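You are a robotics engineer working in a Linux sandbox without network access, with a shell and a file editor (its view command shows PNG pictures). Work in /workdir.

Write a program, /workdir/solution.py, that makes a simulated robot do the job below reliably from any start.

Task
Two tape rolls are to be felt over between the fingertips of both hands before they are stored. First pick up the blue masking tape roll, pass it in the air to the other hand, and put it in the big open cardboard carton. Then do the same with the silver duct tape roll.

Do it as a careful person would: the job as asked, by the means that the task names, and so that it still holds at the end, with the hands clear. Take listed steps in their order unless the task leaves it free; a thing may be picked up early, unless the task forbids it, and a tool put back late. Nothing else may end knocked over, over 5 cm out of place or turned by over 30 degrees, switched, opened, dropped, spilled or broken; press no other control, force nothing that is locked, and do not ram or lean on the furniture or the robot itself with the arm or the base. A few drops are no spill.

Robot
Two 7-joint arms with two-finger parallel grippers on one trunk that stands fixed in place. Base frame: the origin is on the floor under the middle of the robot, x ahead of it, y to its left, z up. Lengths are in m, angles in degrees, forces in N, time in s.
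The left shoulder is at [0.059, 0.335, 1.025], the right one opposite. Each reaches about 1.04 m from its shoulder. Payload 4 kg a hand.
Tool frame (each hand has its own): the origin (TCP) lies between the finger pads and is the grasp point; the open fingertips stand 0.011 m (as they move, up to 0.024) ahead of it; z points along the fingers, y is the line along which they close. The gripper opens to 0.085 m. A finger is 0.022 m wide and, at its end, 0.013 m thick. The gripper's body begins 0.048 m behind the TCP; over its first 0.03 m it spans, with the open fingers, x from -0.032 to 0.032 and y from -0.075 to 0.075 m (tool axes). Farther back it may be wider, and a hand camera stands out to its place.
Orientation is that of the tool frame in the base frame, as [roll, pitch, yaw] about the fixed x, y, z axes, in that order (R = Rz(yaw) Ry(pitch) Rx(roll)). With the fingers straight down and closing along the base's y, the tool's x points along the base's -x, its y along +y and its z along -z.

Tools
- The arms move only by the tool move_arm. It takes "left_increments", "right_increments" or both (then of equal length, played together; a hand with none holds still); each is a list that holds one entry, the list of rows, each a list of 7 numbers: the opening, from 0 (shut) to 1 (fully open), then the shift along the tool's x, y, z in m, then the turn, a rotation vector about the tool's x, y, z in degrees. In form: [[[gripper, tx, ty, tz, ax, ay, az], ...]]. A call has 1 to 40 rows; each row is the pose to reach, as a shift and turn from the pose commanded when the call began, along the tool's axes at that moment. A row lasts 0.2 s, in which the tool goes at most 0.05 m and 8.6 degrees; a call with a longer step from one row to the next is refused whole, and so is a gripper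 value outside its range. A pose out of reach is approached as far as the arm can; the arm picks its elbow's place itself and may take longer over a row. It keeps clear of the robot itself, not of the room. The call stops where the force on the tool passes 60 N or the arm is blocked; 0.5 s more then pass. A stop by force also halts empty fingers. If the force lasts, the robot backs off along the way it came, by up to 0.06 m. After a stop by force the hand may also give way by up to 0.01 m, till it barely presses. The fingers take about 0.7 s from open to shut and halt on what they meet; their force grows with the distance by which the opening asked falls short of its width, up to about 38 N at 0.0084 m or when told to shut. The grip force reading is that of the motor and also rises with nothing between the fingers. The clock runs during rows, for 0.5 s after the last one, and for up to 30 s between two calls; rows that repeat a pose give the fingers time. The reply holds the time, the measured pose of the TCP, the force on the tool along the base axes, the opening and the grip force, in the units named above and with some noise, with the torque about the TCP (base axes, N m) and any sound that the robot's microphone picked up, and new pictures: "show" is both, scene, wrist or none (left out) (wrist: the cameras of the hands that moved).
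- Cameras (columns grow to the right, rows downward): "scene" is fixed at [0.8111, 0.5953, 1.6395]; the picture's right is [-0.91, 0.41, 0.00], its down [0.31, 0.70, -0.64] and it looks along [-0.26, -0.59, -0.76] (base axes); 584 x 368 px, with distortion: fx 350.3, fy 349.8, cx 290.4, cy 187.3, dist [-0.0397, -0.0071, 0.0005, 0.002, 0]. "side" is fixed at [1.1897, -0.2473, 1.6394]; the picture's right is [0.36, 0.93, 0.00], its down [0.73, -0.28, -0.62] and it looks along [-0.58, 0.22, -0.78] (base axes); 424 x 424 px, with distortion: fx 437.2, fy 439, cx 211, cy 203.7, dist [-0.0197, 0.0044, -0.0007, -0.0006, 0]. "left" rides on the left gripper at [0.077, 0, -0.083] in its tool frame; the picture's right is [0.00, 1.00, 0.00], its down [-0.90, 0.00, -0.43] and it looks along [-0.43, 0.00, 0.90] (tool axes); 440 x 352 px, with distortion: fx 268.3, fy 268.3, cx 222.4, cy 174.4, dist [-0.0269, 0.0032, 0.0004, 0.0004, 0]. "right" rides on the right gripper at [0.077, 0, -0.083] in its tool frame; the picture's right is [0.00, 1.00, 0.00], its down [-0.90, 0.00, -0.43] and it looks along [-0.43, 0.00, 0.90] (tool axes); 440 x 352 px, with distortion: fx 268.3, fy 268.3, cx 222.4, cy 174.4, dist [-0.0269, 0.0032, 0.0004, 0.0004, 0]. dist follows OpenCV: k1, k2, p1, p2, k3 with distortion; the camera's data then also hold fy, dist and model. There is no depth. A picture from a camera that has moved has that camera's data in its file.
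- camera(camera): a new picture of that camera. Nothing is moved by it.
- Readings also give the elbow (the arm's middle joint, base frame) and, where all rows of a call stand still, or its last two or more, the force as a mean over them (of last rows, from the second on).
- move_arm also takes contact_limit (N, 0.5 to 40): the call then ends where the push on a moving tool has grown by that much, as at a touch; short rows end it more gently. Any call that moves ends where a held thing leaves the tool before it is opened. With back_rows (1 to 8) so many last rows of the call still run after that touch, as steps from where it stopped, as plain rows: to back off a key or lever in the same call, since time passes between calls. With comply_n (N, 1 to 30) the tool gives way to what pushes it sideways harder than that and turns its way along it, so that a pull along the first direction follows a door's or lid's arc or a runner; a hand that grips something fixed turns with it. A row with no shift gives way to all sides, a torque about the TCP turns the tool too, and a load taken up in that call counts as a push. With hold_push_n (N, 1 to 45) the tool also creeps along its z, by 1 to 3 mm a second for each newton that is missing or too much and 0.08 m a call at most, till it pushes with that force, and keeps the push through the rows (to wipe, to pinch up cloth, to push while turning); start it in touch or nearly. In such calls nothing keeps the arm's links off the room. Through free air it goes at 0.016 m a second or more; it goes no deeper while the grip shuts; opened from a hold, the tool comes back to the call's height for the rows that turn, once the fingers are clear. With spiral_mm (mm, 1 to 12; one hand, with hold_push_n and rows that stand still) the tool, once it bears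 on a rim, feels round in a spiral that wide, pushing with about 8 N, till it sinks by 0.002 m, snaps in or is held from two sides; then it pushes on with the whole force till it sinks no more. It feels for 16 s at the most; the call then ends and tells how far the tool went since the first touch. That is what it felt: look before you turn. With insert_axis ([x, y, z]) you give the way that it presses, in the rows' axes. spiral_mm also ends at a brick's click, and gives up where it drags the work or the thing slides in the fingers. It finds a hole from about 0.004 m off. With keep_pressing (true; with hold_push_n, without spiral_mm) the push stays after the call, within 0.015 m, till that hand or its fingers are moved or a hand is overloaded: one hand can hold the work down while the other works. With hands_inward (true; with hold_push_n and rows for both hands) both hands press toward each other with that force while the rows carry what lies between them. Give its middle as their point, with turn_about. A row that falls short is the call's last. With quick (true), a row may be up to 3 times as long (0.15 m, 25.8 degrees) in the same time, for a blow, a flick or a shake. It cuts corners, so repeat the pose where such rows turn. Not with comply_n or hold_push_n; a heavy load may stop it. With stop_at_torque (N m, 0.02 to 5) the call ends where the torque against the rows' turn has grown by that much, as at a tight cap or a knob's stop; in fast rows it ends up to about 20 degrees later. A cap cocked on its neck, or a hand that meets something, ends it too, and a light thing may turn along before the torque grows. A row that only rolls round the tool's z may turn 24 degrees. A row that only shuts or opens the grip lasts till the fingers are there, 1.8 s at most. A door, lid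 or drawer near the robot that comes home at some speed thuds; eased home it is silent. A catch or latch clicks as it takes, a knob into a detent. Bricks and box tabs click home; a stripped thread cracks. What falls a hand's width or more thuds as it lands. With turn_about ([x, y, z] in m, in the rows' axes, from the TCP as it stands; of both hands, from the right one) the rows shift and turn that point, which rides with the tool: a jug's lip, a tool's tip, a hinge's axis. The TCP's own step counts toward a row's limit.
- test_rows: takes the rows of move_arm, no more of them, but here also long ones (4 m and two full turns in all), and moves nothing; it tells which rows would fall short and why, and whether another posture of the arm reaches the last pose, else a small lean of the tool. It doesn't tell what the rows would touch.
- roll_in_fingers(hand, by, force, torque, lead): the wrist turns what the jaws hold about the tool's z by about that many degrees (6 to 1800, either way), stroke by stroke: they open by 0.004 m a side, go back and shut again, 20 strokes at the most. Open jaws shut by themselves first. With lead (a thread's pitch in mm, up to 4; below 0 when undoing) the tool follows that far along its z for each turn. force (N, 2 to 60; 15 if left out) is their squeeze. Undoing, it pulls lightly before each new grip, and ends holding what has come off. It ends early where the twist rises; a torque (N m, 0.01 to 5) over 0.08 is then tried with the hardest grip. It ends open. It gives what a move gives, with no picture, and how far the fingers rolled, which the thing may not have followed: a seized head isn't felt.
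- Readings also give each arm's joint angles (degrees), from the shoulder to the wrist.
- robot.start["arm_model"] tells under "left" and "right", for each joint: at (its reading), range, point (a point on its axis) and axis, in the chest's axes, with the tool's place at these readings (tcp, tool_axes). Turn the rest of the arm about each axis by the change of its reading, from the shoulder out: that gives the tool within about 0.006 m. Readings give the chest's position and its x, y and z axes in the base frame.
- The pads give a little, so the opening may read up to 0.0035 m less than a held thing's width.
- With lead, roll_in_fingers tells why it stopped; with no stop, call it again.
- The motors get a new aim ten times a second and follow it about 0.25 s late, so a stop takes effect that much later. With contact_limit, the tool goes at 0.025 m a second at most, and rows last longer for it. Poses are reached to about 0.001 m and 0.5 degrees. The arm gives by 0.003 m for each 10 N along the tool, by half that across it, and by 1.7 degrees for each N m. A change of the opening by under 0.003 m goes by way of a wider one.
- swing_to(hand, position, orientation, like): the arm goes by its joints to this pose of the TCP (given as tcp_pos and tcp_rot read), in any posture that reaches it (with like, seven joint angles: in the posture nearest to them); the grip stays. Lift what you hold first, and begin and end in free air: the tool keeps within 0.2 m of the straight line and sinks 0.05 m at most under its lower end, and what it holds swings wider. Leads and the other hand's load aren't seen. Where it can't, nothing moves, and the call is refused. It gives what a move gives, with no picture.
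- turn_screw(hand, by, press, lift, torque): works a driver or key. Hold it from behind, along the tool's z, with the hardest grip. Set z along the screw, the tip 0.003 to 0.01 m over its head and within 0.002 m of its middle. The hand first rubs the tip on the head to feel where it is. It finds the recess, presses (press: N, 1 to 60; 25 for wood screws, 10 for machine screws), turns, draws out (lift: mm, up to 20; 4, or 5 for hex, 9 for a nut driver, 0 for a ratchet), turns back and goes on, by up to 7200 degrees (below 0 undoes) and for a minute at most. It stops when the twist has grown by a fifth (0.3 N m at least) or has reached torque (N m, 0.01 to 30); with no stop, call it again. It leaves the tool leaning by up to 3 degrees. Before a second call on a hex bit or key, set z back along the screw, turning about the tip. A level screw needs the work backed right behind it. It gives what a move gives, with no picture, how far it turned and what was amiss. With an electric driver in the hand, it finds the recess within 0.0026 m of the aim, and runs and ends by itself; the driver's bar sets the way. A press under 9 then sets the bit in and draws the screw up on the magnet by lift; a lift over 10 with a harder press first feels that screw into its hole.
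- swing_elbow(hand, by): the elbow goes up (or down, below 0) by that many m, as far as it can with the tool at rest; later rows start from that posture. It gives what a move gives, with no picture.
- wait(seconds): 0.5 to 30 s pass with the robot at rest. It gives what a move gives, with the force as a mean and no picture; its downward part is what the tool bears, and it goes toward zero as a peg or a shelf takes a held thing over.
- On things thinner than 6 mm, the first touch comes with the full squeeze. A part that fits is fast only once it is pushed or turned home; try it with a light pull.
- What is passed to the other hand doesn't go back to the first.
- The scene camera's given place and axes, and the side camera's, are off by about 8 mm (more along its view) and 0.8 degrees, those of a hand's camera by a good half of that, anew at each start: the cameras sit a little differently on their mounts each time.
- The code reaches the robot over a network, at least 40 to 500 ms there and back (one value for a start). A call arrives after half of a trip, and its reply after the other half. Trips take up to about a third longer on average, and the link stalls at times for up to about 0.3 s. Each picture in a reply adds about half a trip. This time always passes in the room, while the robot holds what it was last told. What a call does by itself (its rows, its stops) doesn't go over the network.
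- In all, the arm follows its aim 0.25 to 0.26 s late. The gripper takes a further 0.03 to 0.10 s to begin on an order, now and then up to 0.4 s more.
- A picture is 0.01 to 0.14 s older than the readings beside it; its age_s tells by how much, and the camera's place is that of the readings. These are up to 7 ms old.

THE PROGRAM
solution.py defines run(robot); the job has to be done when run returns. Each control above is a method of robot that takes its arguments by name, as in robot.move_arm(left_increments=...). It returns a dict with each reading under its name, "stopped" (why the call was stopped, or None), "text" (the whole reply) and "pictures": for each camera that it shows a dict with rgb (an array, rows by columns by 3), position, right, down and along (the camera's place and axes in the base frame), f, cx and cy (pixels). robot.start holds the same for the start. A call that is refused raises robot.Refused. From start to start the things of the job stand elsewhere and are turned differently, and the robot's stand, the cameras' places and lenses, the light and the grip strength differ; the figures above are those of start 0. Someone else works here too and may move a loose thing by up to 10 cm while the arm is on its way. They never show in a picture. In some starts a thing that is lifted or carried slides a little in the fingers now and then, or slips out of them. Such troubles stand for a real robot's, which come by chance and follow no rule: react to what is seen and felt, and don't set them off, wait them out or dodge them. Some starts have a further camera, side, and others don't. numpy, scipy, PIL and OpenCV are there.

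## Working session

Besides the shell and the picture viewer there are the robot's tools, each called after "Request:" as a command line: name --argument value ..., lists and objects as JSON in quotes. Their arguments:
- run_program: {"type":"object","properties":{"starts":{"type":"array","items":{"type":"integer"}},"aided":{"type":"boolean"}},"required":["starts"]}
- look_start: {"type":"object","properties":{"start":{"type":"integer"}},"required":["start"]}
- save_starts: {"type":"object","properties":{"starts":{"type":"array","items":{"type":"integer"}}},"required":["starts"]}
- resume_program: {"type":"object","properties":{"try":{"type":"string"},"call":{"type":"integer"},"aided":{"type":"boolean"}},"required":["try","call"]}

Start 0 reads:
time: 0.0
left_tcp_pos: [0.4226, 0.1813, 1.0971]
left_tcp_rot: [180.0, 0.0, 180.0]
left_wrist_force: [-0.5, 0.1, 0.4]
left_ft_torque: [0.0, -0.01, 0.01]
left_gripper_width: 0.0855
left_grasp_force: 0.1
left_joint angles: [-9.7, 14.9, -42.0, 83.8, 9.9, 85.1, 147.7]
left_elbow: [0.1599, 0.3563, 1.4345]
right_tcp_pos: [0.4273, -0.17, 1.1426]
right_tcp_rot: [180.0, 0.0, 180.0]
right_wrist_force: [0.3, -0.6, -0.2]
right_ft_torque: [0.01, 0.02, 0.01]
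right_gripper_width: 0.0855
right_grasp_force: 0.0
right_joint angles: [-1.3, 14.7, -34.0, 74.4, 8.2, 93.3, 148.6]
right_elbow: [0.1624, -0.3373, 1.4356]
chest position: [-0.0001, 0.0, 1.0247]
chest axes: [[1.0, -0.0002, 0.0], [0.0002, 1.0, 0.0], [0.0, 0.0, 1.0]]
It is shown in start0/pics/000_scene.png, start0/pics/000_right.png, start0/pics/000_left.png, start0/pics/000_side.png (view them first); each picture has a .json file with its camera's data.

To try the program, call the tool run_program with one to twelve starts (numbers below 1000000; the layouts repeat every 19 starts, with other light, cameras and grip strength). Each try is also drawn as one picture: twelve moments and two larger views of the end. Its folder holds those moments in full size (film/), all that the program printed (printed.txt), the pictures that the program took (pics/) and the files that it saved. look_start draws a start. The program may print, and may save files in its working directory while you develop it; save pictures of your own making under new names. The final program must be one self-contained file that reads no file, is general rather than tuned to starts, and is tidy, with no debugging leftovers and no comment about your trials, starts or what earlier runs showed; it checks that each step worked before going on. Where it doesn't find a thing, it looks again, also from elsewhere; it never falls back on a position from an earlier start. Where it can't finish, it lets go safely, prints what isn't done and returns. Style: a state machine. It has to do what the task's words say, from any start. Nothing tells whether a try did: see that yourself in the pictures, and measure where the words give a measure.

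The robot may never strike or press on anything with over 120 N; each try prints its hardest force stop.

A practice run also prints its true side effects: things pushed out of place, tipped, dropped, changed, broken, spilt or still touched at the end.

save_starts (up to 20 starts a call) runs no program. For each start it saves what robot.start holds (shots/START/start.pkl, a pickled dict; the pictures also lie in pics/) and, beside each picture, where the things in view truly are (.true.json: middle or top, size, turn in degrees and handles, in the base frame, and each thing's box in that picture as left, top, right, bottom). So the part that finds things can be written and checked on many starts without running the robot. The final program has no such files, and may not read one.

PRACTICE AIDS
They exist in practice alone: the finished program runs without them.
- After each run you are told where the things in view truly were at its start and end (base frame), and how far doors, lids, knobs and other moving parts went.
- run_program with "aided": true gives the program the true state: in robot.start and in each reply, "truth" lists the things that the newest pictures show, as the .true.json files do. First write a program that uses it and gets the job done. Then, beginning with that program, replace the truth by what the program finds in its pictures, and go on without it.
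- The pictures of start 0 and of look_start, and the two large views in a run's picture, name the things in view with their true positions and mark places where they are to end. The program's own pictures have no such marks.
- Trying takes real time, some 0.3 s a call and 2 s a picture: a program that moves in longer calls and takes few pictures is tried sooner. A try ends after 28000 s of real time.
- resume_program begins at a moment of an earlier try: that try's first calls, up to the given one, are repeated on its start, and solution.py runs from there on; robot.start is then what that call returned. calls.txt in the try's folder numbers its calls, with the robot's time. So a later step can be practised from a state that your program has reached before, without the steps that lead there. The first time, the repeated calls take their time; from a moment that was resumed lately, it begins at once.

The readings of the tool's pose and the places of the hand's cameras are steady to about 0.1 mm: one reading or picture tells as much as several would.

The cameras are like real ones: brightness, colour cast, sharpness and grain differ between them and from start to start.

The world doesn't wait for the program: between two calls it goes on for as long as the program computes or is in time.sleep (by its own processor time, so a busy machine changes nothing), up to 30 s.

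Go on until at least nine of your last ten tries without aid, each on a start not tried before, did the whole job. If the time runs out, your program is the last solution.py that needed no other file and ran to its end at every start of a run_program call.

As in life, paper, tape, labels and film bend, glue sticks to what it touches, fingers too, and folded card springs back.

```bash
cd /workdir && ls -laR . | head -50 && cat start0/pics/*.json; nproc; free -g; python3 -c "import cv2, numpy, scipy; print(cv2.__version__, numpy.__version__, scipy.__version__)"
```

```text
.:
total 16
drwxr-xr-x  4 agent agent 4096 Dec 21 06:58 .
drwxr-xr-x 22 root  root  4096 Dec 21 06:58 ..
drwxr-xr-x  2 agent agent 4096 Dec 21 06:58 pics
drwxr-xr-x  3 agent agent 4096 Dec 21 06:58 start0

./pics:
total 8
drwxr-xr-x 2 agent agent 4096 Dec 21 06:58 .
drwxr-xr-x 4 agent agent 4096 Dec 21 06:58 ..

./start0:
total 12
drwxr-xr-x 3 agent agent 4096 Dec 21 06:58 .
drwxr-xr-x 4 agent agent 4096 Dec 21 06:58 ..
drwxr-xr-x 2 agent agent 4096 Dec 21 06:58 pics

./start0/pics:
total 900
drwxr-xr-x 2 agent agent   4096 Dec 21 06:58 .
drwxr-xr-x 3 agent agent   4096 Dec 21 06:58 ..
-rw-r--r-- 1 agent agent    271 Jan  1  1970 000_left.json
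-rw-r--r-- 1 agent agent 189824 Jan  1  1970 000_left.png
-rw-r--r-- 1 agent agent    274 Jan  1  1970 000_right.json
-rw-r--r-- 1 agent agent 191253 Jan  1  1970 000_right.png
-rw-r--r-- 1 agent agent    276 Jan  1  1970 000_scene.json
-rw-r--r-- 1 agent agent 281131 Jan  1  1970 000_scene.png
-rw-r--r-- 1 agent agent    274 Jan  1  1970 000_side.json
-rw-r--r-- 1 agent agent 226204 Jan  1  1970 000_side.png
{"position": [0.3459, 0.1809, 1.18], "right": [0.002, 1.0, 0.0007], "down": [0.9035, -0.0021, 0.4285], "along": [0.4285, -0.0003, -0.9035], "f": 268.3, "cx": 222.4, "cy": 174.4, "fy": 268.3, "dist": [-0.0269, 0.0032, 0.0004, 0.0004, 0], "model": "radial", "age_s": 0.126}{"position": [0.3493, -0.1696, 1.225], "right": [0.0021, 1.0, 0.0008], "down": [0.9036, -0.0022, 0.4283], "along": [0.4283, -0.0002, -0.9036], "f": 268.3, "cx": 222.4, "cy": 174.4, "fy": 268.3, "dist": [-0.0269, 0.0032, 0.0004, 0.0004, 0], "model": "radial", "age_s": 0.122}{"position": [0.8111, 0.5953, 1.6395], "right": [-0.9117, 0.4108, 0.0], "down": [0.3141, 0.6972, -0.6444], "along": [-0.2647, -0.5875, -0.7647], "f": 350.3, "cx": 290.4, "cy": 187.3, "fy": 349.8, "dist": [-0.0397, -0.0071, 0.0005, 0.002, 0], "model": "radial", "age_s": 0.137}{"position": [1.1897, -0.2473, 1.6394], "right": [0.359, 0.9334, 0.0], "down": [0.7289, -0.2803, -0.6246], "along": [-0.583, 0.2242, -0.781], "f": 437.2, "cx": 211.0, "cy": 203.7, "fy": 439.0, "dist": [-0.0197, 0.0044, -0.0007, -0.0006, 0], "model": "radial", "age_s": 0.12}2
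               total        used        free      shared  buff/cache   available
Mem:               3           0           3           0           0           3
Swap:              0           0           0
4.12.0 2.3.5 1.16.1
```

View /workdir/start0/pics/000_scene.png

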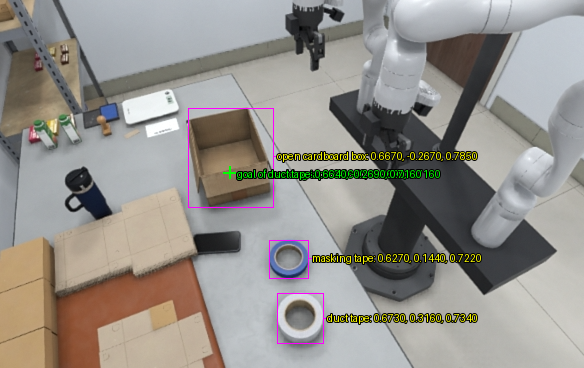

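View /workdir/start0/pics/000_side.png

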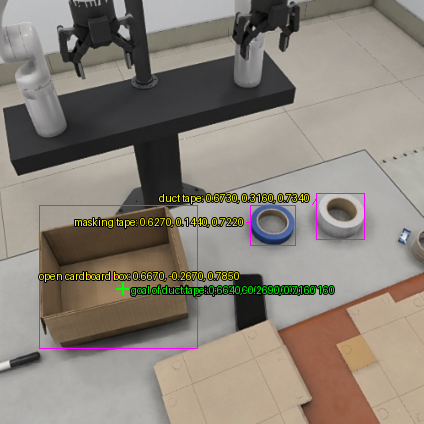

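View /workdir/start0/pics/000_left.png

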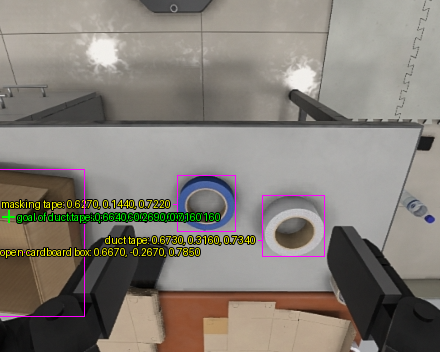

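View /workdir/start0/pics/000_right.png

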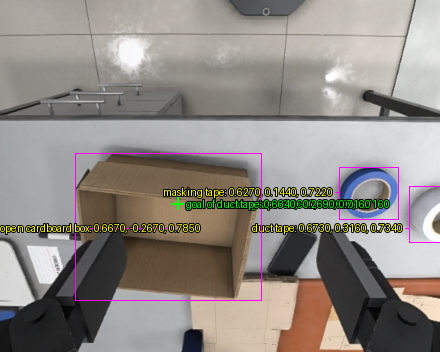

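Request:
save_starts --starts '[0,1,2,3,4,5,6,7,8,9,10,11,12,13,14,15,16,17,18]'

```text
shots/0: start.pkl, pics/000_scene.true.json, pics/000_right.true.json, pics/000_left.true.json, pics/000_side.true.json
shots/1: start.pkl, pics/000_scene.true.json, pics/000_right.true.json, pics/000_left.true.json, pics/000_side.true.json
shots/2: start.pkl, pics/000_scene.true.json, pics/000_right.true.json, pics/000_left.true.json, pics/000_side.true.json
shots/3: start.pkl, pics/000_scene.true.json, pics/000_right.true.json, pics/000_left.true.json, pics/000_side.true.json
shots/4: start.pkl, pics/000_scene.true.json, pics/000_right.true.json, pics/000_left.true.json, pics/000_side.true.json
shots/5: start.pkl, pics/000_scene.true.json, pics/000_right.true.json, pics/000_left.true.json, pics/000_side.true.json
shots/6: start.pkl, pics/000_scene.true.json, pics/000_right.true.json, pics/000_left.true.json, pics/000_side.true.json
shots/7: start.pkl, pics/000_scene.true.json, pics/000_right.true.json, pics/000_left.true.json, pics/000_side.true.json
shots/8: start.pkl, pics/000_scene.true.json, pics/000_right.true.json, pics/000_left.true.json, pics/000_side.true.json
shots/9: start.pkl, pics/000_scene.true.json, pics/000_right.true.json, pics/000_left.true.json, pics/000_side.true.json
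shots/10: start.pkl, pics/000_scene.true.json, pics/000_right.true.json, pics/000_left.true.json, pics/000_side.true.json
shots/11: start.pkl, pics/000_scene.true.json, pics/000_right.true.json, pics/000_left.true.json, pics/000_side.true.json
shots/12: start.pkl, pics/000_scene.true.json, pics/000_right.true.json, pics/000_left.true.json, pics/000_side.true.json
shots/13: start.pkl, pics/000_scene.true.json, pics/000_right.true.json, pics/000_left.true.json, pics/000_side.true.json
shots/14: start.pkl, pics/000_scene.true.json, pics/000_right.true.json, pics/000_left.true.json, pics/000_side.true.json
shots/15: start.pkl, pics/000_scene.true.json, pics/000_right.true.json, pics/000_left.true.json, pics/000_side.true.json
shots/16: start.pkl, pics/000_scene.true.json, pics/000_right.true.json, pics/000_left.true.json, pics/000_side.true.json
shots/17: start.pkl, pics/000_scene.true.json, pics/000_right.true.json, pics/000_left.true.json, pics/000_side.true.json
shots/18: start.pkl, pics/000_scene.true.json, pics/000_right.true.json, pics/000_left.true.json, pics/000_side.true.json
```

```bash
cd /workdir && cat shots/0/pics/000_scene.true.json; echo; ls shots/0 shots/0/pics; python3 -c "
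import pickle, numpy as np
d=pickle.load(open('shots/0/start.pkl','rb'))
for k,v in d.items():
    if k=='pictures':
        for c,p in v.items(): print(c,{a:(b.shape if hasattr(b,'shape') else b) for a,b in p.items()})
    else: print(k,repr(v))
"
```

```text
{"time_s": 0.0, "things": [{"name": "masking tape", "centre": [0.627, 0.144, 0.722], "size": [0.112, 0.112, 0.025], "yaw": 86.0, "tilt": 0, "foot_top_z": [0.71, 0.735], "box": [269, 240, 308, 278]}, {"name": "carton", "top": [0.664, -0.269, 0.716], "size": [0.271, 0.201], "yaw": 83.0}, {"name": "duct tape", "centre": [0.673, 0.316, 0.734], "size": [0.115, 0.115, 0.048], "yaw": 76.0, "tilt": 0, "foot_top_z": [0.71, 0.758], "box": [277, 293, 323, 343]}, {"name": "open cardboard box", "centre": [0.667, -0.267, 0.785], "size": [0.318, 0.247, 0.15], "yaw": 83.0, "tilt": 0, "foot_top_z": [0.71, 0.86], "box": [188, 108, 273, 207]}]}
shots/0:
pics
start.pkl

shots/0/pics:
000_left.json
000_left.png
000_left.true.json
000_right.json
000_right.png
000_right.true.json
000_scene.json
000_scene.png
000_scene.true.json
000_side.json
000_side.png
000_side.true.json
stopped None
text 'time: 0.0\nleft_tcp_pos: [0.4226, 0.1813, 1.0971]\nleft_tcp_rot: [180.0, 0.0, 180.0]\nleft_wrist_force: [-0.5, 0.1, 0.4]\nleft_ft_torque: [0.0, -0.01, 0.01]\nleft_gripper_width: 0.0855\nleft_grasp_force: 0.1\nleft_joint angles: [-9.7, 14.9, -42.0, 83.8, 9.9, 85.1, 147.7]\nleft_elbow: [0.1599, 0.3563, 1.4345]\nright_tcp_pos: [0.4273, -0.17, 1.1426]\nright_tcp_rot: [180.0, 0.0, 180.0]\nright_wrist_force: [0.3, -0.6, -0.2]\nright_ft_torque: [0.01, 0.02, 0.01]\nright_gripper_width: 0.0855\nright_grasp_force: 0.0\nright_joint angles: [-1.3, 14.7, -34.0, 74.4, 8.2, 93.3, 148.6]\nright_elbow: [0.1624, -0.3373, 1.4356]\nchest position: [-0.0001, 0.0, 1.0247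]\nchest axes: [[1.0, -0.0002, 0.0], [0.0002, 1.0, 0.0], [0.0, 0.0, 1.0]]'
time 0.0
left_tcp_pos [0.4226, 0.1813, 1.0971]
left_tcp_rot [180.0, 0.0, 180.0]
left_wrist_force [-0.5, 0.1, 0.4]
left_ft_torque [0.0, -0.01, 0.01]
left_gripper_width 0.0855
left_grasp_force 0.1
left_joint angles [-9.7, 14.9, -42.0, 83.8, 9.9, 85.1, 147.7]
left_elbow [0.1599, 0.3563, 1.4345]
right_tcp_pos [0.4273, -0.17, 1.1426]
right_tcp_rot [180.0, 0.0, 180.0]
right_wrist_force [0.3, -0.6, -0.2]
right_ft_torque [0.01, 0.02, 0.01]
right_gripper_width 0.0855
right_grasp_force 0.0
right_joint angles [-1.3, 14.7, -34.0, 74.4, 8.2, 93.3, 148.6]
right_elbow [0.1624, -0.3373, 1.4356]
chest position [-0.0001, 0.0, 1.0247]
chest axes [[1.0, -0.0002, 0.0], [0.0002, 1.0, 0.0], [0.0, 0.0, 1.0]]
scene {'position': (3,), 'right': (3,), 'down': (3,), 'along': (3,), 'f': 350.3, 'cx': 290.4, 'cy': 187.3, 'fy': 349.8, 'dist': (5,), 'model': 'radial', 'age_s': 0.137, 'rgb': (368, 584, 3)}
right {'position': (3,), 'right': (3,), 'down': (3,), 'along': (3,), 'f': 268.3, 'cx': 222.4, 'cy': 174.4, 'fy': 268.3, 'dist': (5,), 'model': 'radial', 'age_s': 0.122, 'rgb': (352, 440, 3)}
left {'position': (3,), 'right': (3,), 'down': (3,), 'along': (3,), 'f': 268.3, 'cx': 222.4, 'cy': 174.4, 'fy': 268.3, 'dist': (5,), 'model': 'radial', 'age_s': 0.126, 'rgb': (352, 440, 3)}
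side {'position': (3,), 'right': (3,), 'down': (3,), 'along': (3,), 'f': 437.2, 'cx': 211.0, 'cy': 203.7, 'fy': 439.0, 'dist': (5,), 'model': 'radial', 'age_s': 0.12, 'rgb': (424, 424, 3)}
arm_model {'left': {'at': [-9.65, 14.87, -42.05, 83.84, 9.94, 85.08, 147.72], 'range': [[-175.0, 175.0], [-126.0, 126.0], [-175.0, 175.0], [2.0, 145.0], [-175.0, 175.0], [-117.0, 117.0], [-175.0, 175.0]], 'point': [[0.06, 0.33, -0.1284], [0.0591, 0.3353, 0.0], [0.1113, 0.3506, 0.2033], [0.1612, 0.3543, 0.4078], [0.3335, 0.238, 0.391], [0.4226, 0.1815, 0.3819], [0.4225, 0.1814, 0.2144]], 'axis': [[0.0, 0.0, -1.0], [-0.1677, 0.9858, 0.0], [0.253, 0.043, 0.9665], [0.5137, 0.8406, -0.1719], [0.8422, -0.5322, -0.0858], [0.5342, 0.8454, 0.0001], [-0.0001, 0.0001, -1.0]], 'slides': [False, False, False, False, False, False, False], 'tcp': [0.4225, 0.1814, 0.0724], 'tool_axes': [[-1.0, 0.0002, 0.0001], [0.0002, 1.0, 0.0001], [-0.0001, 0.0001, -1.0]]}, 'right': {'at': [-1.31, 14.66, -34.03, 74.38, 8.16, 93.35, 148.62], 'range': [[-175.0, 175.0], [-126.0, 126.0], [-175.0, 175.0], [2.0, 145.0], [-175.0, 175.0], [-117.0, 117.0], [-175.0, 175.0]], 'point': [[0.06, -0.33, -0.1284], [0.0599, -0.3354, 0.0], [0.113, -0.343, 0.2035], [0.1628, -0.3388, 0.408], [0.3372, -0.2251, 0.4211], [0.4274, -0.1699, 0.4273], [0.4273, -0.1698, 0.2598]], 'axis': [[0.0, 0.0, 1.0], [0.0228, 0.9997, 0.0], [-0.253, 0.0058, -0.9675], [-0.5224, 0.8409, 0.1416], [-0.8524, -0.5197, -0.0586], [-0.5206, 0.8538, -0.0001], [-0.0002, -0.0001, 1.0]], 'slides': [False, False, False, False, False, False, False], 'tcp': [0.4273, -0.1698, 0.1178], 'tool_axes': [[-1.0, 0.0002, -0.0002], [0.0002, 1.0, 0.0001], [0.0002, 0.0001, -1.0]]}}
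```

```bash
cd /workdir && python3 -c "
import pickle, json, glob, numpy as np
for s in range(19):
    d=pickle.load(open(f'shots/{s}/start.pkl','rb'))
    print(s, list(d['pictures']), d['left_tcp_pos'], d['right_tcp_pos'], d.get('chest position'), d['pictures']['scene']['position'], d['pictures']['scene']['rgb'].shape)
    seen={}
    for f in glob.glob(f'shots/{s}/pics/*.true.json'):
        t=json.load(open(f))
        for th in (t if isinstance(t,list) else t.get('things',t)):
            seen[str(th.get('name'))]=th
    for k,v in seen.items():
        print('    ',{a:b for a,b in v.items() if a not in('box',)})
"
```

```text
0 ['scene', 'right', 'left', 'side'] [0.4226, 0.1813, 1.0971] [0.4273, -0.17, 1.1426] [-0.0001, 0.0, 1.0247] [0.8111 0.5953 1.6395] (368, 584, 3)
     {'name': 'masking tape', 'centre': [0.627, 0.144, 0.722], 'size': [0.112, 0.112, 0.025], 'yaw': 86.0, 'tilt': 0, 'foot_top_z': [0.71, 0.735]}
     {'name': 'carton', 'top': [0.664, -0.269, 0.716], 'size': [0.271, 0.201], 'yaw': 83.0}
     {'name': 'duct tape', 'centre': [0.673, 0.316, 0.734], 'size': [0.115, 0.115, 0.048], 'yaw': 76.0, 'tilt': 0, 'foot_top_z': [0.71, 0.758]}
     {'name': 'open cardboard box', 'centre': [0.667, -0.267, 0.785], 'size': [0.318, 0.247, 0.15], 'yaw': 83.0, 'tilt': 0, 'foot_top_z': [0.71, 0.86]}
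1 ['scene', 'right', 'left', 'side'] [0.437, 0.1428, 1.1193] [0.4215, -0.1835, 1.0999] [0.0, -0.0002, 1.0249] [ 1.3051 -0.5746  1.5743] (368, 584, 3)
     {'name': 'masking tape', 'centre': [0.748, 0.119, 0.722], 'size': [0.112, 0.112, 0.025], 'yaw': -30.0, 'tilt': 0, 'foot_top_z': [0.71, 0.735]}
     {'name': 'carton', 'top': [0.675, -0.49, 0.716], 'size': [0.271, 0.201], 'yaw': 91.0}
     {'name': 'duct tape', 'centre': [0.763, 0.349, 0.734], 'size': [0.115, 0.115, 0.048], 'yaw': -81.0, 'tilt': 0, 'foot_top_z': [0.71, 0.758]}
2 ['scene', 'right', 'left', 'side'] [0.4418, 0.127, 1.0981] [0.468, -0.2764, 1.0877] [-0.0001, 0.0002, 1.0247] [ 1.1301 -0.9822  1.667 ] (368, 584, 3)
     {'name': 'masking tape', 'centre': [0.741, -0.053, 0.722], 'size': [0.112, 0.112, 0.025], 'yaw': 82.0, 'tilt': 0, 'foot_top_z': [0.71, 0.735]}
     {'name': 'carton', 'top': [0.674, -0.302, 0.716], 'size': [0.271, 0.201], 'yaw': 85.0}
     {'name': 'duct tape', 'centre': [0.794, 0.24, 0.734], 'size': [0.115, 0.115, 0.048], 'yaw': 173.0, 'tilt': 0, 'foot_top_z': [0.71, 0.758]}
     {'name': 'open cardboard box', 'centre': [0.677, -0.3, 0.785], 'size': [0.318, 0.247, 0.15], 'yaw': 85.0, 'tilt': 0, 'foot_top_z': [0.71, 0.86]}
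3 ['scene', 'right', 'left', 'side'] [0.4797, 0.2555, 1.0841] [0.4189, -0.1897, 1.0713] [-0.0001, 0.0, 1.0248] [1.3445 0.3298 1.4699] (368, 584, 3)
     {'name': 'masking tape', 'centre': [0.664, 0.061, 0.722], 'size': [0.112, 0.112, 0.025], 'yaw': -141.0, 'tilt': 0, 'foot_top_z': [0.71, 0.735]}
     {'name': 'carton', 'top': [0.743, -0.238, 0.716], 'size': [0.271, 0.201], 'yaw': 92.0}
     {'name': 'duct tape', 'centre': [0.702, 0.306, 0.734], 'size': [0.115, 0.115, 0.048], 'yaw': -35.0, 'tilt': 0, 'foot_top_z': [0.71, 0.758]}
     {'name': 'open cardboard box', 'centre': [0.746, -0.236, 0.785], 'size': [0.318, 0.247, 0.15], 'yaw': 92.0, 'tilt': 0, 'foot_top_z': [0.71, 0.86]}
4 ['scene', 'right', 'left', 'side'] [0.3526, 0.1313, 1.1717] [0.3493, -0.139, 1.1748] [-0.0, -0.0, 1.025] [ 1.1151 -0.5867  1.9769] (368, 584, 3)
     {'name': 'masking tape', 'centre': [0.679, -0.008, 0.722], 'size': [0.112, 0.112, 0.025], 'yaw': -154.0, 'tilt': 0, 'foot_top_z': [0.71, 0.735]}
     {'name': 'carton', 'top': [0.67, -0.28, 0.716], 'size': [0.271, 0.201], 'yaw': -90.0}
     {'name': 'duct tape', 'centre': [0.71, 0.292, 0.734], 'size': [0.115, 0.115, 0.048], 'yaw': -106.0, 'tilt': 0, 'foot_top_z': [0.71, 0.758]}
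5 ['scene', 'right', 'left', 'side'] [0.3789, 0.2607, 1.143] [0.4493, -0.0981, 1.0803] [-0.0002, -0.0, 1.0248] [ 1.2397 -0.0186  1.5615] (368, 584, 3)
     {'name': 'masking tape', 'centre': [0.618, 0.064, 0.722], 'size': [0.112, 0.112, 0.025], 'yaw': 144.0, 'tilt': 0, 'foot_top_z': [0.71, 0.735]}
     {'name': 'carton', 'top': [0.598, -0.182, 0.716], 'size': [0.271, 0.201], 'yaw': -172.0}
     {'name': 'duct tape', 'centre': [0.686, 0.366, 0.734], 'size': [0.115, 0.115, 0.048], 'yaw': -68.0, 'tilt': 0, 'foot_top_z': [0.71, 0.758]}
     {'name': 'open cardboard box', 'centre': [0.596, -0.18, 0.785], 'size': [0.318, 0.247, 0.15], 'yaw': -172.0, 'tilt': 0, 'foot_top_z': [0.71, 0.86]}
6 ['scene', 'right', 'left', 'side'] [0.431, 0.1604, 1.1254] [0.481, -0.2526, 1.0805] [-0.0001, 0.0001, 1.0248] [1.2791 0.101  1.5847] (368, 584, 3)
     {'name': 'masking tape', 'centre': [0.684, -0.032, 0.722], 'size': [0.112, 0.112, 0.025], 'yaw': 101.0, 'tilt': 0, 'foot_top_z': [0.71, 0.735]}
     {'name': 'carton', 'top': [0.642, -0.35, 0.716], 'size': [0.271, 0.201], 'yaw': -175.0}
     {'name': 'duct tape', 'centre': [0.741, 0.255, 0.734], 'size': [0.115, 0.115, 0.048], 'yaw': 128.0, 'tilt': 0, 'foot_top_z': [0.71, 0.758]}
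     {'name': 'open cardboard box', 'centre': [0.64, -0.348, 0.785], 'size': [0.318, 0.247, 0.15], 'yaw': -175.0, 'tilt': 0, 'foot_top_z': [0.71, 0.86]}
7 ['scene', 'right', 'left', 'side'] [0.4364, 0.1452, 1.1306] [0.4141, -0.1994, 1.119] [-0.0001, 0.0, 1.0247] [1.3372 0.3634 1.4514] (368, 584, 3)
     {'name': 'masking tape', 'centre': [0.716, -0.004, 0.722], 'size': [0.112, 0.112, 0.025], 'yaw': -42.0, 'tilt': 0, 'foot_top_z': [0.71, 0.735]}
     {'name': 'carton', 'top': [0.668, -0.398, 0.716], 'size': [0.271, 0.201], 'yaw': 95.0}
     {'name': 'duct tape', 'centre': [0.786, 0.283, 0.734], 'size': [0.115, 0.115, 0.048], 'yaw': 35.0, 'tilt': 0, 'foot_top_z': [0.71, 0.758]}
8 ['scene', 'right', 'left', 'side'] [0.4208, 0.1851, 1.1349] [0.4273, -0.1696, 1.0946] [-0.0001, 0.0, 1.0249] [ 1.1367 -0.3124  1.6933] (368, 584, 3)
     {'name': 'masking tape', 'centre': [0.694, 0.085, 0.722], 'size': [0.112, 0.112, 0.025], 'yaw': 99.0, 'tilt': 0, 'foot_top_z': [0.71, 0.735]}
     {'name': 'carton', 'top': [0.67, -0.293, 0.716], 'size': [0.271, 0.201], 'yaw': -164.0}
     {'name': 'duct tape', 'centre': [0.72, 0.3, 0.734], 'size': [0.115, 0.115, 0.048], 'yaw': -90.0, 'tilt': 0, 'foot_top_z': [0.71, 0.758]}
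     {'name': 'open cardboard box', 'centre': [0.667, -0.291, 0.785], 'size': [0.318, 0.247, 0.15], 'yaw': -164.0, 'tilt': 0, 'foot_top_z': [0.71, 0.86]}
9 ['scene', 'right', 'left', 'side'] [0.3823, 0.2554, 1.1769] [0.3606, -0.1066, 1.1742] [0.0, 0.0001, 1.0248] [ 1.263  -0.364   1.5142] (368, 584, 3)
     {'name': 'masking tape', 'centre': [0.713, 0.175, 0.722], 'size': [0.112, 0.112, 0.025], 'yaw': -3.0, 'tilt': 0, 'foot_top_z': [0.71, 0.735]}
     {'name': 'carton', 'top': [0.72, -0.23, 0.716], 'size': [0.271, 0.201], 'yaw': -90.0}
     {'name': 'duct tape', 'centre': [0.762, 0.368, 0.734], 'size': [0.115, 0.115, 0.048], 'yaw': 20.0, 'tilt': 0, 'foot_top_z': [0.71, 0.758]}
10 ['scene', 'right', 'left', 'side'] [0.4166, 0.1952, 1.1105] [0.4691, -0.2746, 1.082] [-0.0001, -0.0001, 1.0248] [ 1.2774 -0.5964  1.9042] (368, 584, 3)
     {'name': 'masking tape', 'centre': [0.669, 0.023, 0.722], 'size': [0.112, 0.112, 0.025], 'yaw': -31.0, 'tilt': 0, 'foot_top_z': [0.71, 0.735]}
     {'name': 'carton', 'top': [0.67, -0.33, 0.716], 'size': [0.271, 0.201], 'yaw': -90.0}
     {'name': 'duct tape', 'centre': [0.735, 0.231, 0.734], 'size': [0.115, 0.115, 0.048], 'yaw': 65.0, 'tilt': 0, 'foot_top_z': [0.71, 0.758]}
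     {'name': 'open cardboard box', 'centre': [0.667, -0.332, 0.785], 'size': [0.318, 0.247, 0.15], 'yaw': -90.0, 'tilt': 0, 'foot_top_z': [0.71, 0.86]}
11 ['scene', 'right', 'left', 'side'] [0.4165, 0.1948, 1.0762] [0.4382, -0.1394, 1.1281] [-0.0002, 0.0001, 1.025] [ 1.1157 -0.2978  1.5763] (368, 584, 3)
     {'name': 'masking tape', 'centre': [0.63, 0.011, 0.722], 'size': [0.112, 0.112, 0.025], 'yaw': 92.0, 'tilt': 0, 'foot_top_z': [0.71, 0.735]}
     {'name': 'carton', 'top': [0.595, -0.209, 0.716], 'size': [0.271, 0.201], 'yaw': -5.0}
     {'name': 'duct tape', 'centre': [0.689, 0.286, 0.734], 'size': [0.115, 0.115, 0.048], 'yaw': -37.0, 'tilt': 0, 'foot_top_z': [0.71, 0.758]}
     {'name': 'open cardboard box', 'centre': [0.597, -0.212, 0.785], 'size': [0.318, 0.247, 0.15], 'yaw': -5.0, 'tilt': 0, 'foot_top_z': [0.71, 0.86]}
12 ['scene', 'right', 'left', 'side'] [0.3959, 0.2339, 1.1191] [0.4532, -0.0773, 1.0927] [0.0001, -0.0001, 1.0248] [ 0.988  -0.4874  1.6358] (368, 584, 3)
     {'name': 'masking tape', 'centre': [0.692, 0.2, 0.722], 'size': [0.112, 0.112, 0.025], 'yaw': 105.0, 'tilt': 0, 'foot_top_z': [0.71, 0.735]}
     {'name': 'carton', 'top': [0.67, -0.23, 0.716], 'size': [0.271, 0.201], 'yaw': -90.0}
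     {'name': 'duct tape', 'centre': [0.719, 0.428, 0.734], 'size': [0.115, 0.115, 0.048], 'yaw': 77.0, 'tilt': 0, 'foot_top_z': [0.71, 0.758]}
     {'name': 'open cardboard box', 'centre': [0.667, -0.232, 0.785], 'size': [0.318, 0.247, 0.15], 'yaw': -90.0, 'tilt': 0, 'foot_top_z': [0.71, 0.86]}
13 ['scene', 'right', 'left', 'side'] [0.4244, 0.1768, 1.0835] [0.3641, -0.0946, 1.1603] [-0.0001, 0.0002, 1.0247] [ 1.3588 -0.4235  1.8936] (368, 584, 3)
     {'name': 'masking tape', 'centre': [0.715, 0.038, 0.722], 'size': [0.112, 0.112, 0.025], 'yaw': 137.0, 'tilt': 0, 'foot_top_z': [0.71, 0.735]}
     {'name': 'carton', 'top': [0.699, -0.228, 0.716], 'size': [0.271, 0.201], 'yaw': -5.0}
     {'name': 'duct tape', 'centre': [0.776, 0.319, 0.734], 'size': [0.115, 0.115, 0.048], 'yaw': -161.0, 'tilt': 0, 'foot_top_z': [0.71, 0.758]}
14 ['scene', 'right', 'left', 'side'] [0.4154, 0.1973, 1.1544] [0.3603, -0.1073, 1.1573] [-0.0001, -0.0001, 1.0249] [1.3926 0.3968 1.8967] (368, 584, 3)
     {'name': 'masking tape', 'centre': [0.731, 0.05, 0.722], 'size': [0.112, 0.112, 0.025], 'yaw': -68.0, 'tilt': 0, 'foot_top_z': [0.71, 0.735]}
     {'name': 'carton', 'top': [0.738, -0.239, 0.716], 'size': [0.271, 0.201], 'yaw': 176.0}
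     {'name': 'duct tape', 'centre': [0.774, 0.28, 0.734], 'size': [0.115, 0.115, 0.048], 'yaw': 173.0, 'tilt': 0, 'foot_top_z': [0.71, 0.758]}
15 ['scene', 'right', 'left', 'side'] [0.3823, 0.2562, 1.1275] [0.3682, -0.0764, 1.1514] [0.0, 0.0, 1.0248] [1.2807 0.3439 1.5325] (368, 584, 3)
     {'name': 'masking tape', 'centre': [0.619, 0.14, 0.722], 'size': [0.112, 0.112, 0.025], 'yaw': -14.0, 'tilt': 0, 'foot_top_z': [0.71, 0.735]}
     {'name': 'carton', 'top': [0.647, -0.243, 0.716], 'size': [0.271, 0.201], 'yaw': -5.0}
     {'name': 'duct tape', 'centre': [0.663, 0.38, 0.734], 'size': [0.115, 0.115, 0.048], 'yaw': 25.0, 'tilt': 0, 'foot_top_z': [0.71, 0.758]}
16 ['scene', 'right', 'left', 'side'] [0.4449, 0.3118, 1.1192] [0.3732, -0.0462, 1.1201] [-0.0001, -0.0, 1.0248] [ 1.059  -0.4636  1.5899] (368, 584, 3)
     {'name': 'masking tape', 'centre': [0.678, 0.234, 0.722], 'size': [0.112, 0.112, 0.025], 'yaw': -48.0, 'tilt': 0, 'foot_top_z': [0.71, 0.735]}
     {'name': 'carton', 'top': [0.615, -0.239, 0.716], 'size': [0.271, 0.201], 'yaw': -91.0}
     {'name': 'duct tape', 'centre': [0.701, 0.418, 0.734], 'size': [0.115, 0.115, 0.048], 'yaw': -111.0, 'tilt': 0, 'foot_top_z': [0.71, 0.758]}
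17 ['scene', 'right', 'left', 'side'] [0.4641, 0.2829, 1.1183] [0.4342, -0.1514, 1.1461] [-0.0, -0.0, 1.0249] [1.094  0.9883 1.6474] (368, 584, 3)
     {'name': 'masking tape', 'centre': [0.677, 0.157, 0.722], 'size': [0.112, 0.112, 0.025], 'yaw': -98.0, 'tilt': 0, 'foot_top_z': [0.71, 0.735]}
     {'name': 'carton', 'top': [0.696, -0.253, 0.716], 'size': [0.271, 0.201], 'yaw': 85.0}
     {'name': 'duct tape', 'centre': [0.712, 0.347, 0.734], 'size': [0.115, 0.115, 0.048], 'yaw': 4.0, 'tilt': 0, 'foot_top_z': [0.71, 0.758]}
18 ['scene', 'right', 'left', 'side'] [0.4782, 0.2579, 1.0772] [0.4406, -0.1312, 1.0755] [-0.0001, -0.0, 1.0249] [ 0.4799 -0.5479  1.7272] (368, 584, 3)
     {'name': 'masking tape', 'centre': [0.714, 0.081, 0.722], 'size': [0.112, 0.112, 0.025], 'yaw': -62.0, 'tilt': 0, 'foot_top_z': [0.71, 0.735]}
     {'name': 'carton', 'top': [0.737, -0.263, 0.716], 'size': [0.271, 0.201], 'yaw': -76.0}
     {'name': 'duct tape', 'centre': [0.777, 0.322, 0.734], 'size': [0.115, 0.115, 0.048], 'yaw': 68.0, 'tilt': 0, 'foot_top_z': [0.71, 0.758]}
     {'name': 'open cardboard box', 'centre': [0.735, -0.266, 0.785], 'size': [0.318, 0.247, 0.15], 'yaw': -76.0, 'tilt': 0, 'foot_top_z': [0.71, 0.86]}
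```

```bash
cd /workdir && mkdir -p dev view && cat > dev/mont.py <<'E'
import pickle, numpy as np, cv2, sys
from PIL import Image
def load(s): return pickle.load(open(f'/workdir/shots/{s}/start.pkl','rb'))
def grid(ims, cols, labels=None):
    h=max(i.shape[0] for i in ims); w=max(i.shape[1] for i in ims)
    rows=(len(ims)+cols-1)//cols
    out=np.zeros((rows*h,cols*w,3),np.uint8)
    for k,i in enumerate(ims):
        i=np.ascontiguousarray(i).copy()
        if i.ndim==2: i=np.dstack([i]*3)
        if labels: cv2.putText(i,str(labels[k]),(4,16),0,0.55,(255,255,0),2)
        out[k//cols*h:k//cols*h+i.shape[0],k%cols*w:k%cols*w+i.shape[1]]=i
    return out
def save(a,n): Image.fromarray(a).save(f'/workdir/view/{n}.png')
if __name__=='__main__':
    for n,r in enumerate([range(0,9),range(9,19)]):
        save(grid([load(s)['pictures']['scene']['rgb'] for s in r],3,list(r)),f'scenes{n}')
E
python3 dev/mont.py
```

```text
(no output)
```

View /workdir/view/scenes0.png

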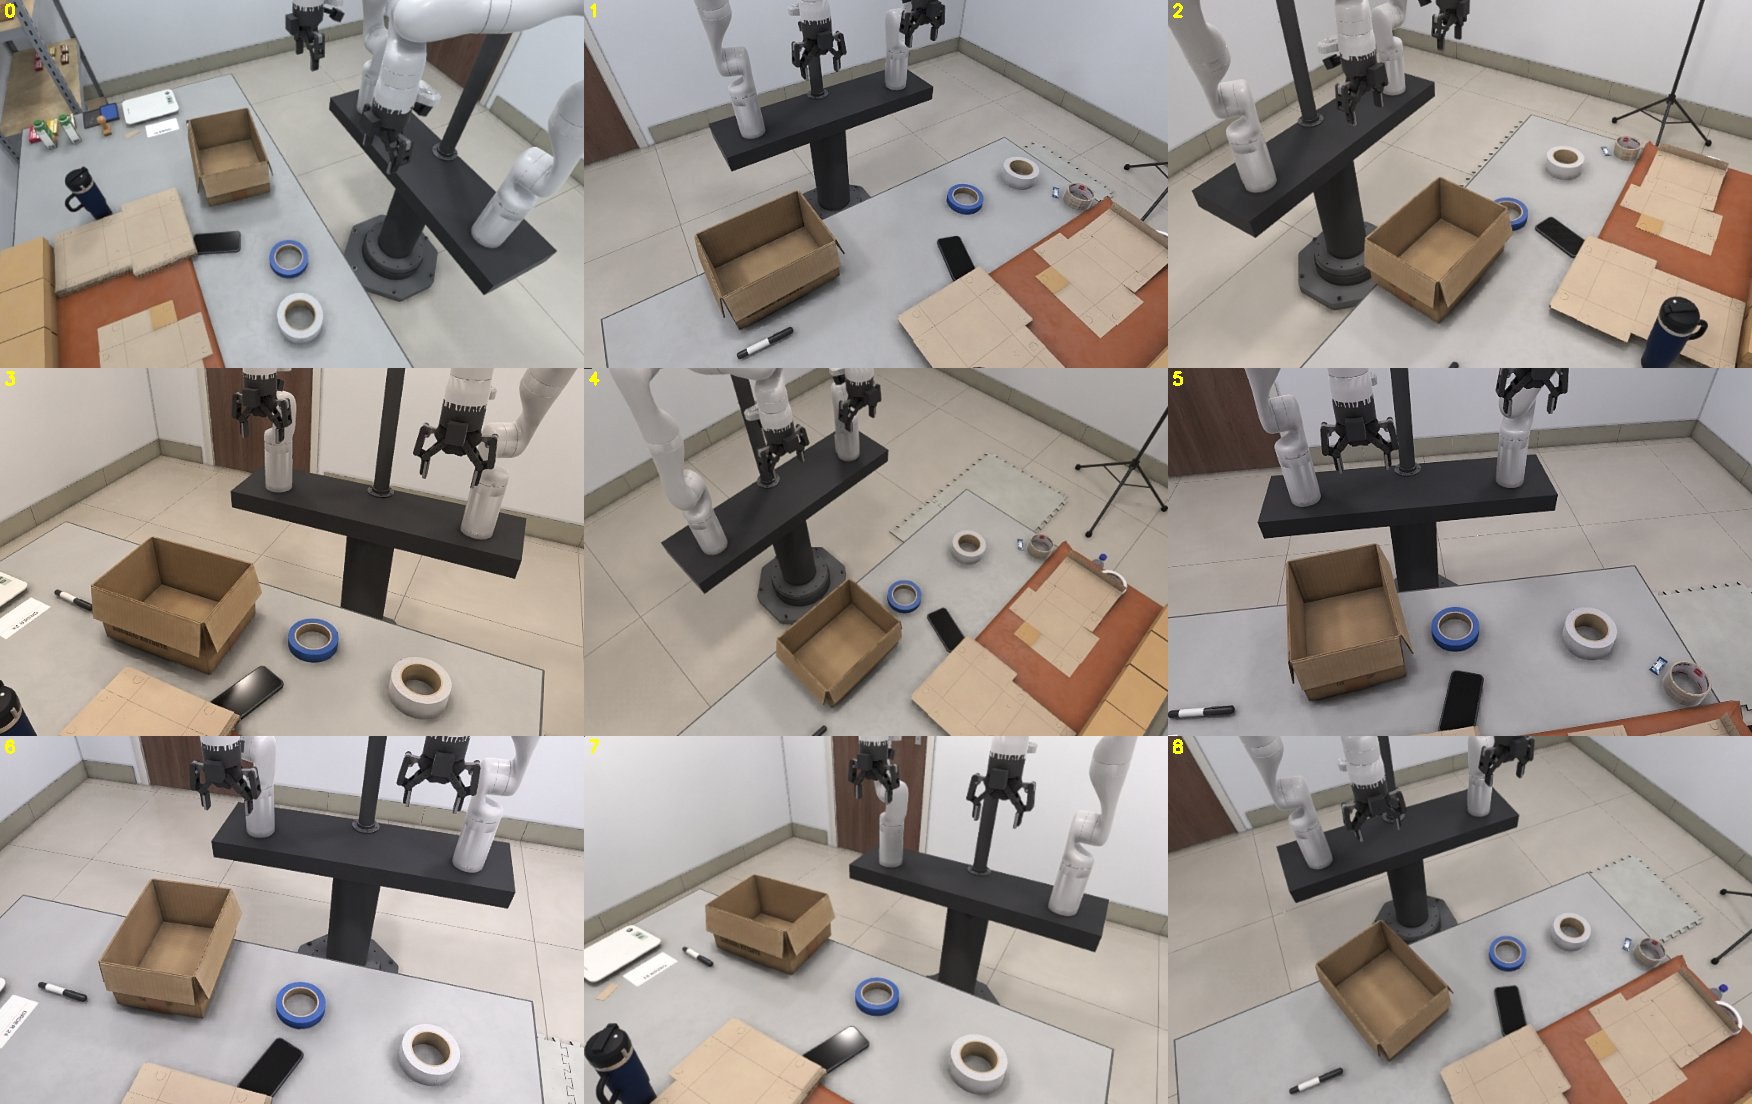

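View /workdir/view/scenes1.png

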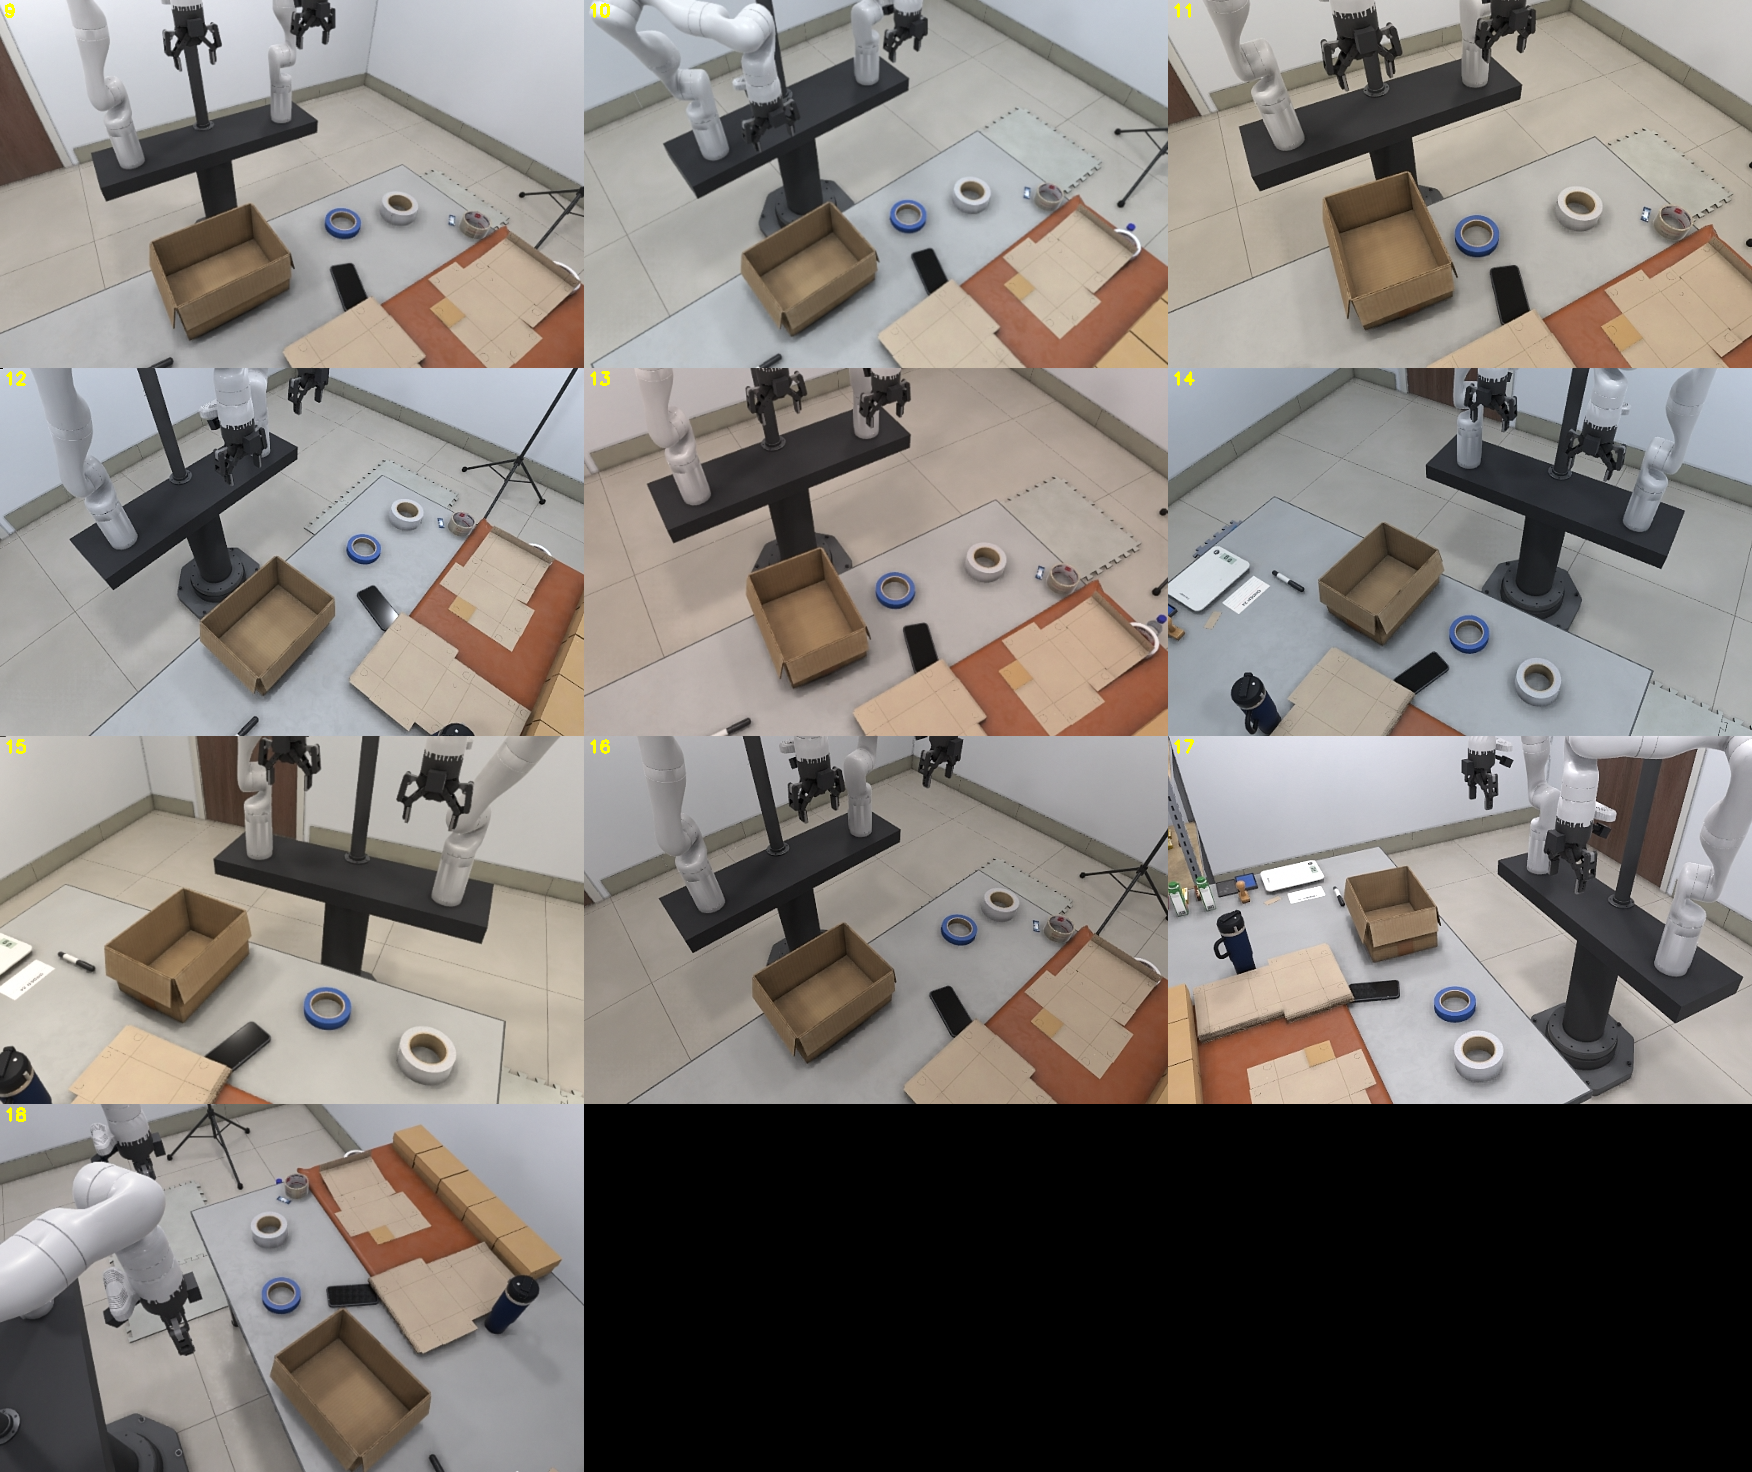

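```bash
cd /workdir && python3 -c "
import sys; sys.path.insert(0,'dev')
from mont import *
r=[1,2,3,5,9,11,13,14]
ims=[];lab=[]
for s in r:
    d=load(s)
    ims+=[d['pictures']['right']['rgb'],d['pictures']['left']['rgb']]; lab+=[f'{s}R',f'{s}L']
save(grid(ims,4,lab),'wr')
d=load(0)
save(cv2.resize(d['pictures']['left']['rgb'],None,fx=3,fy=3,interpolation=cv2.INTER_CUBIC),'big')
"
```

```text
(no output)
```

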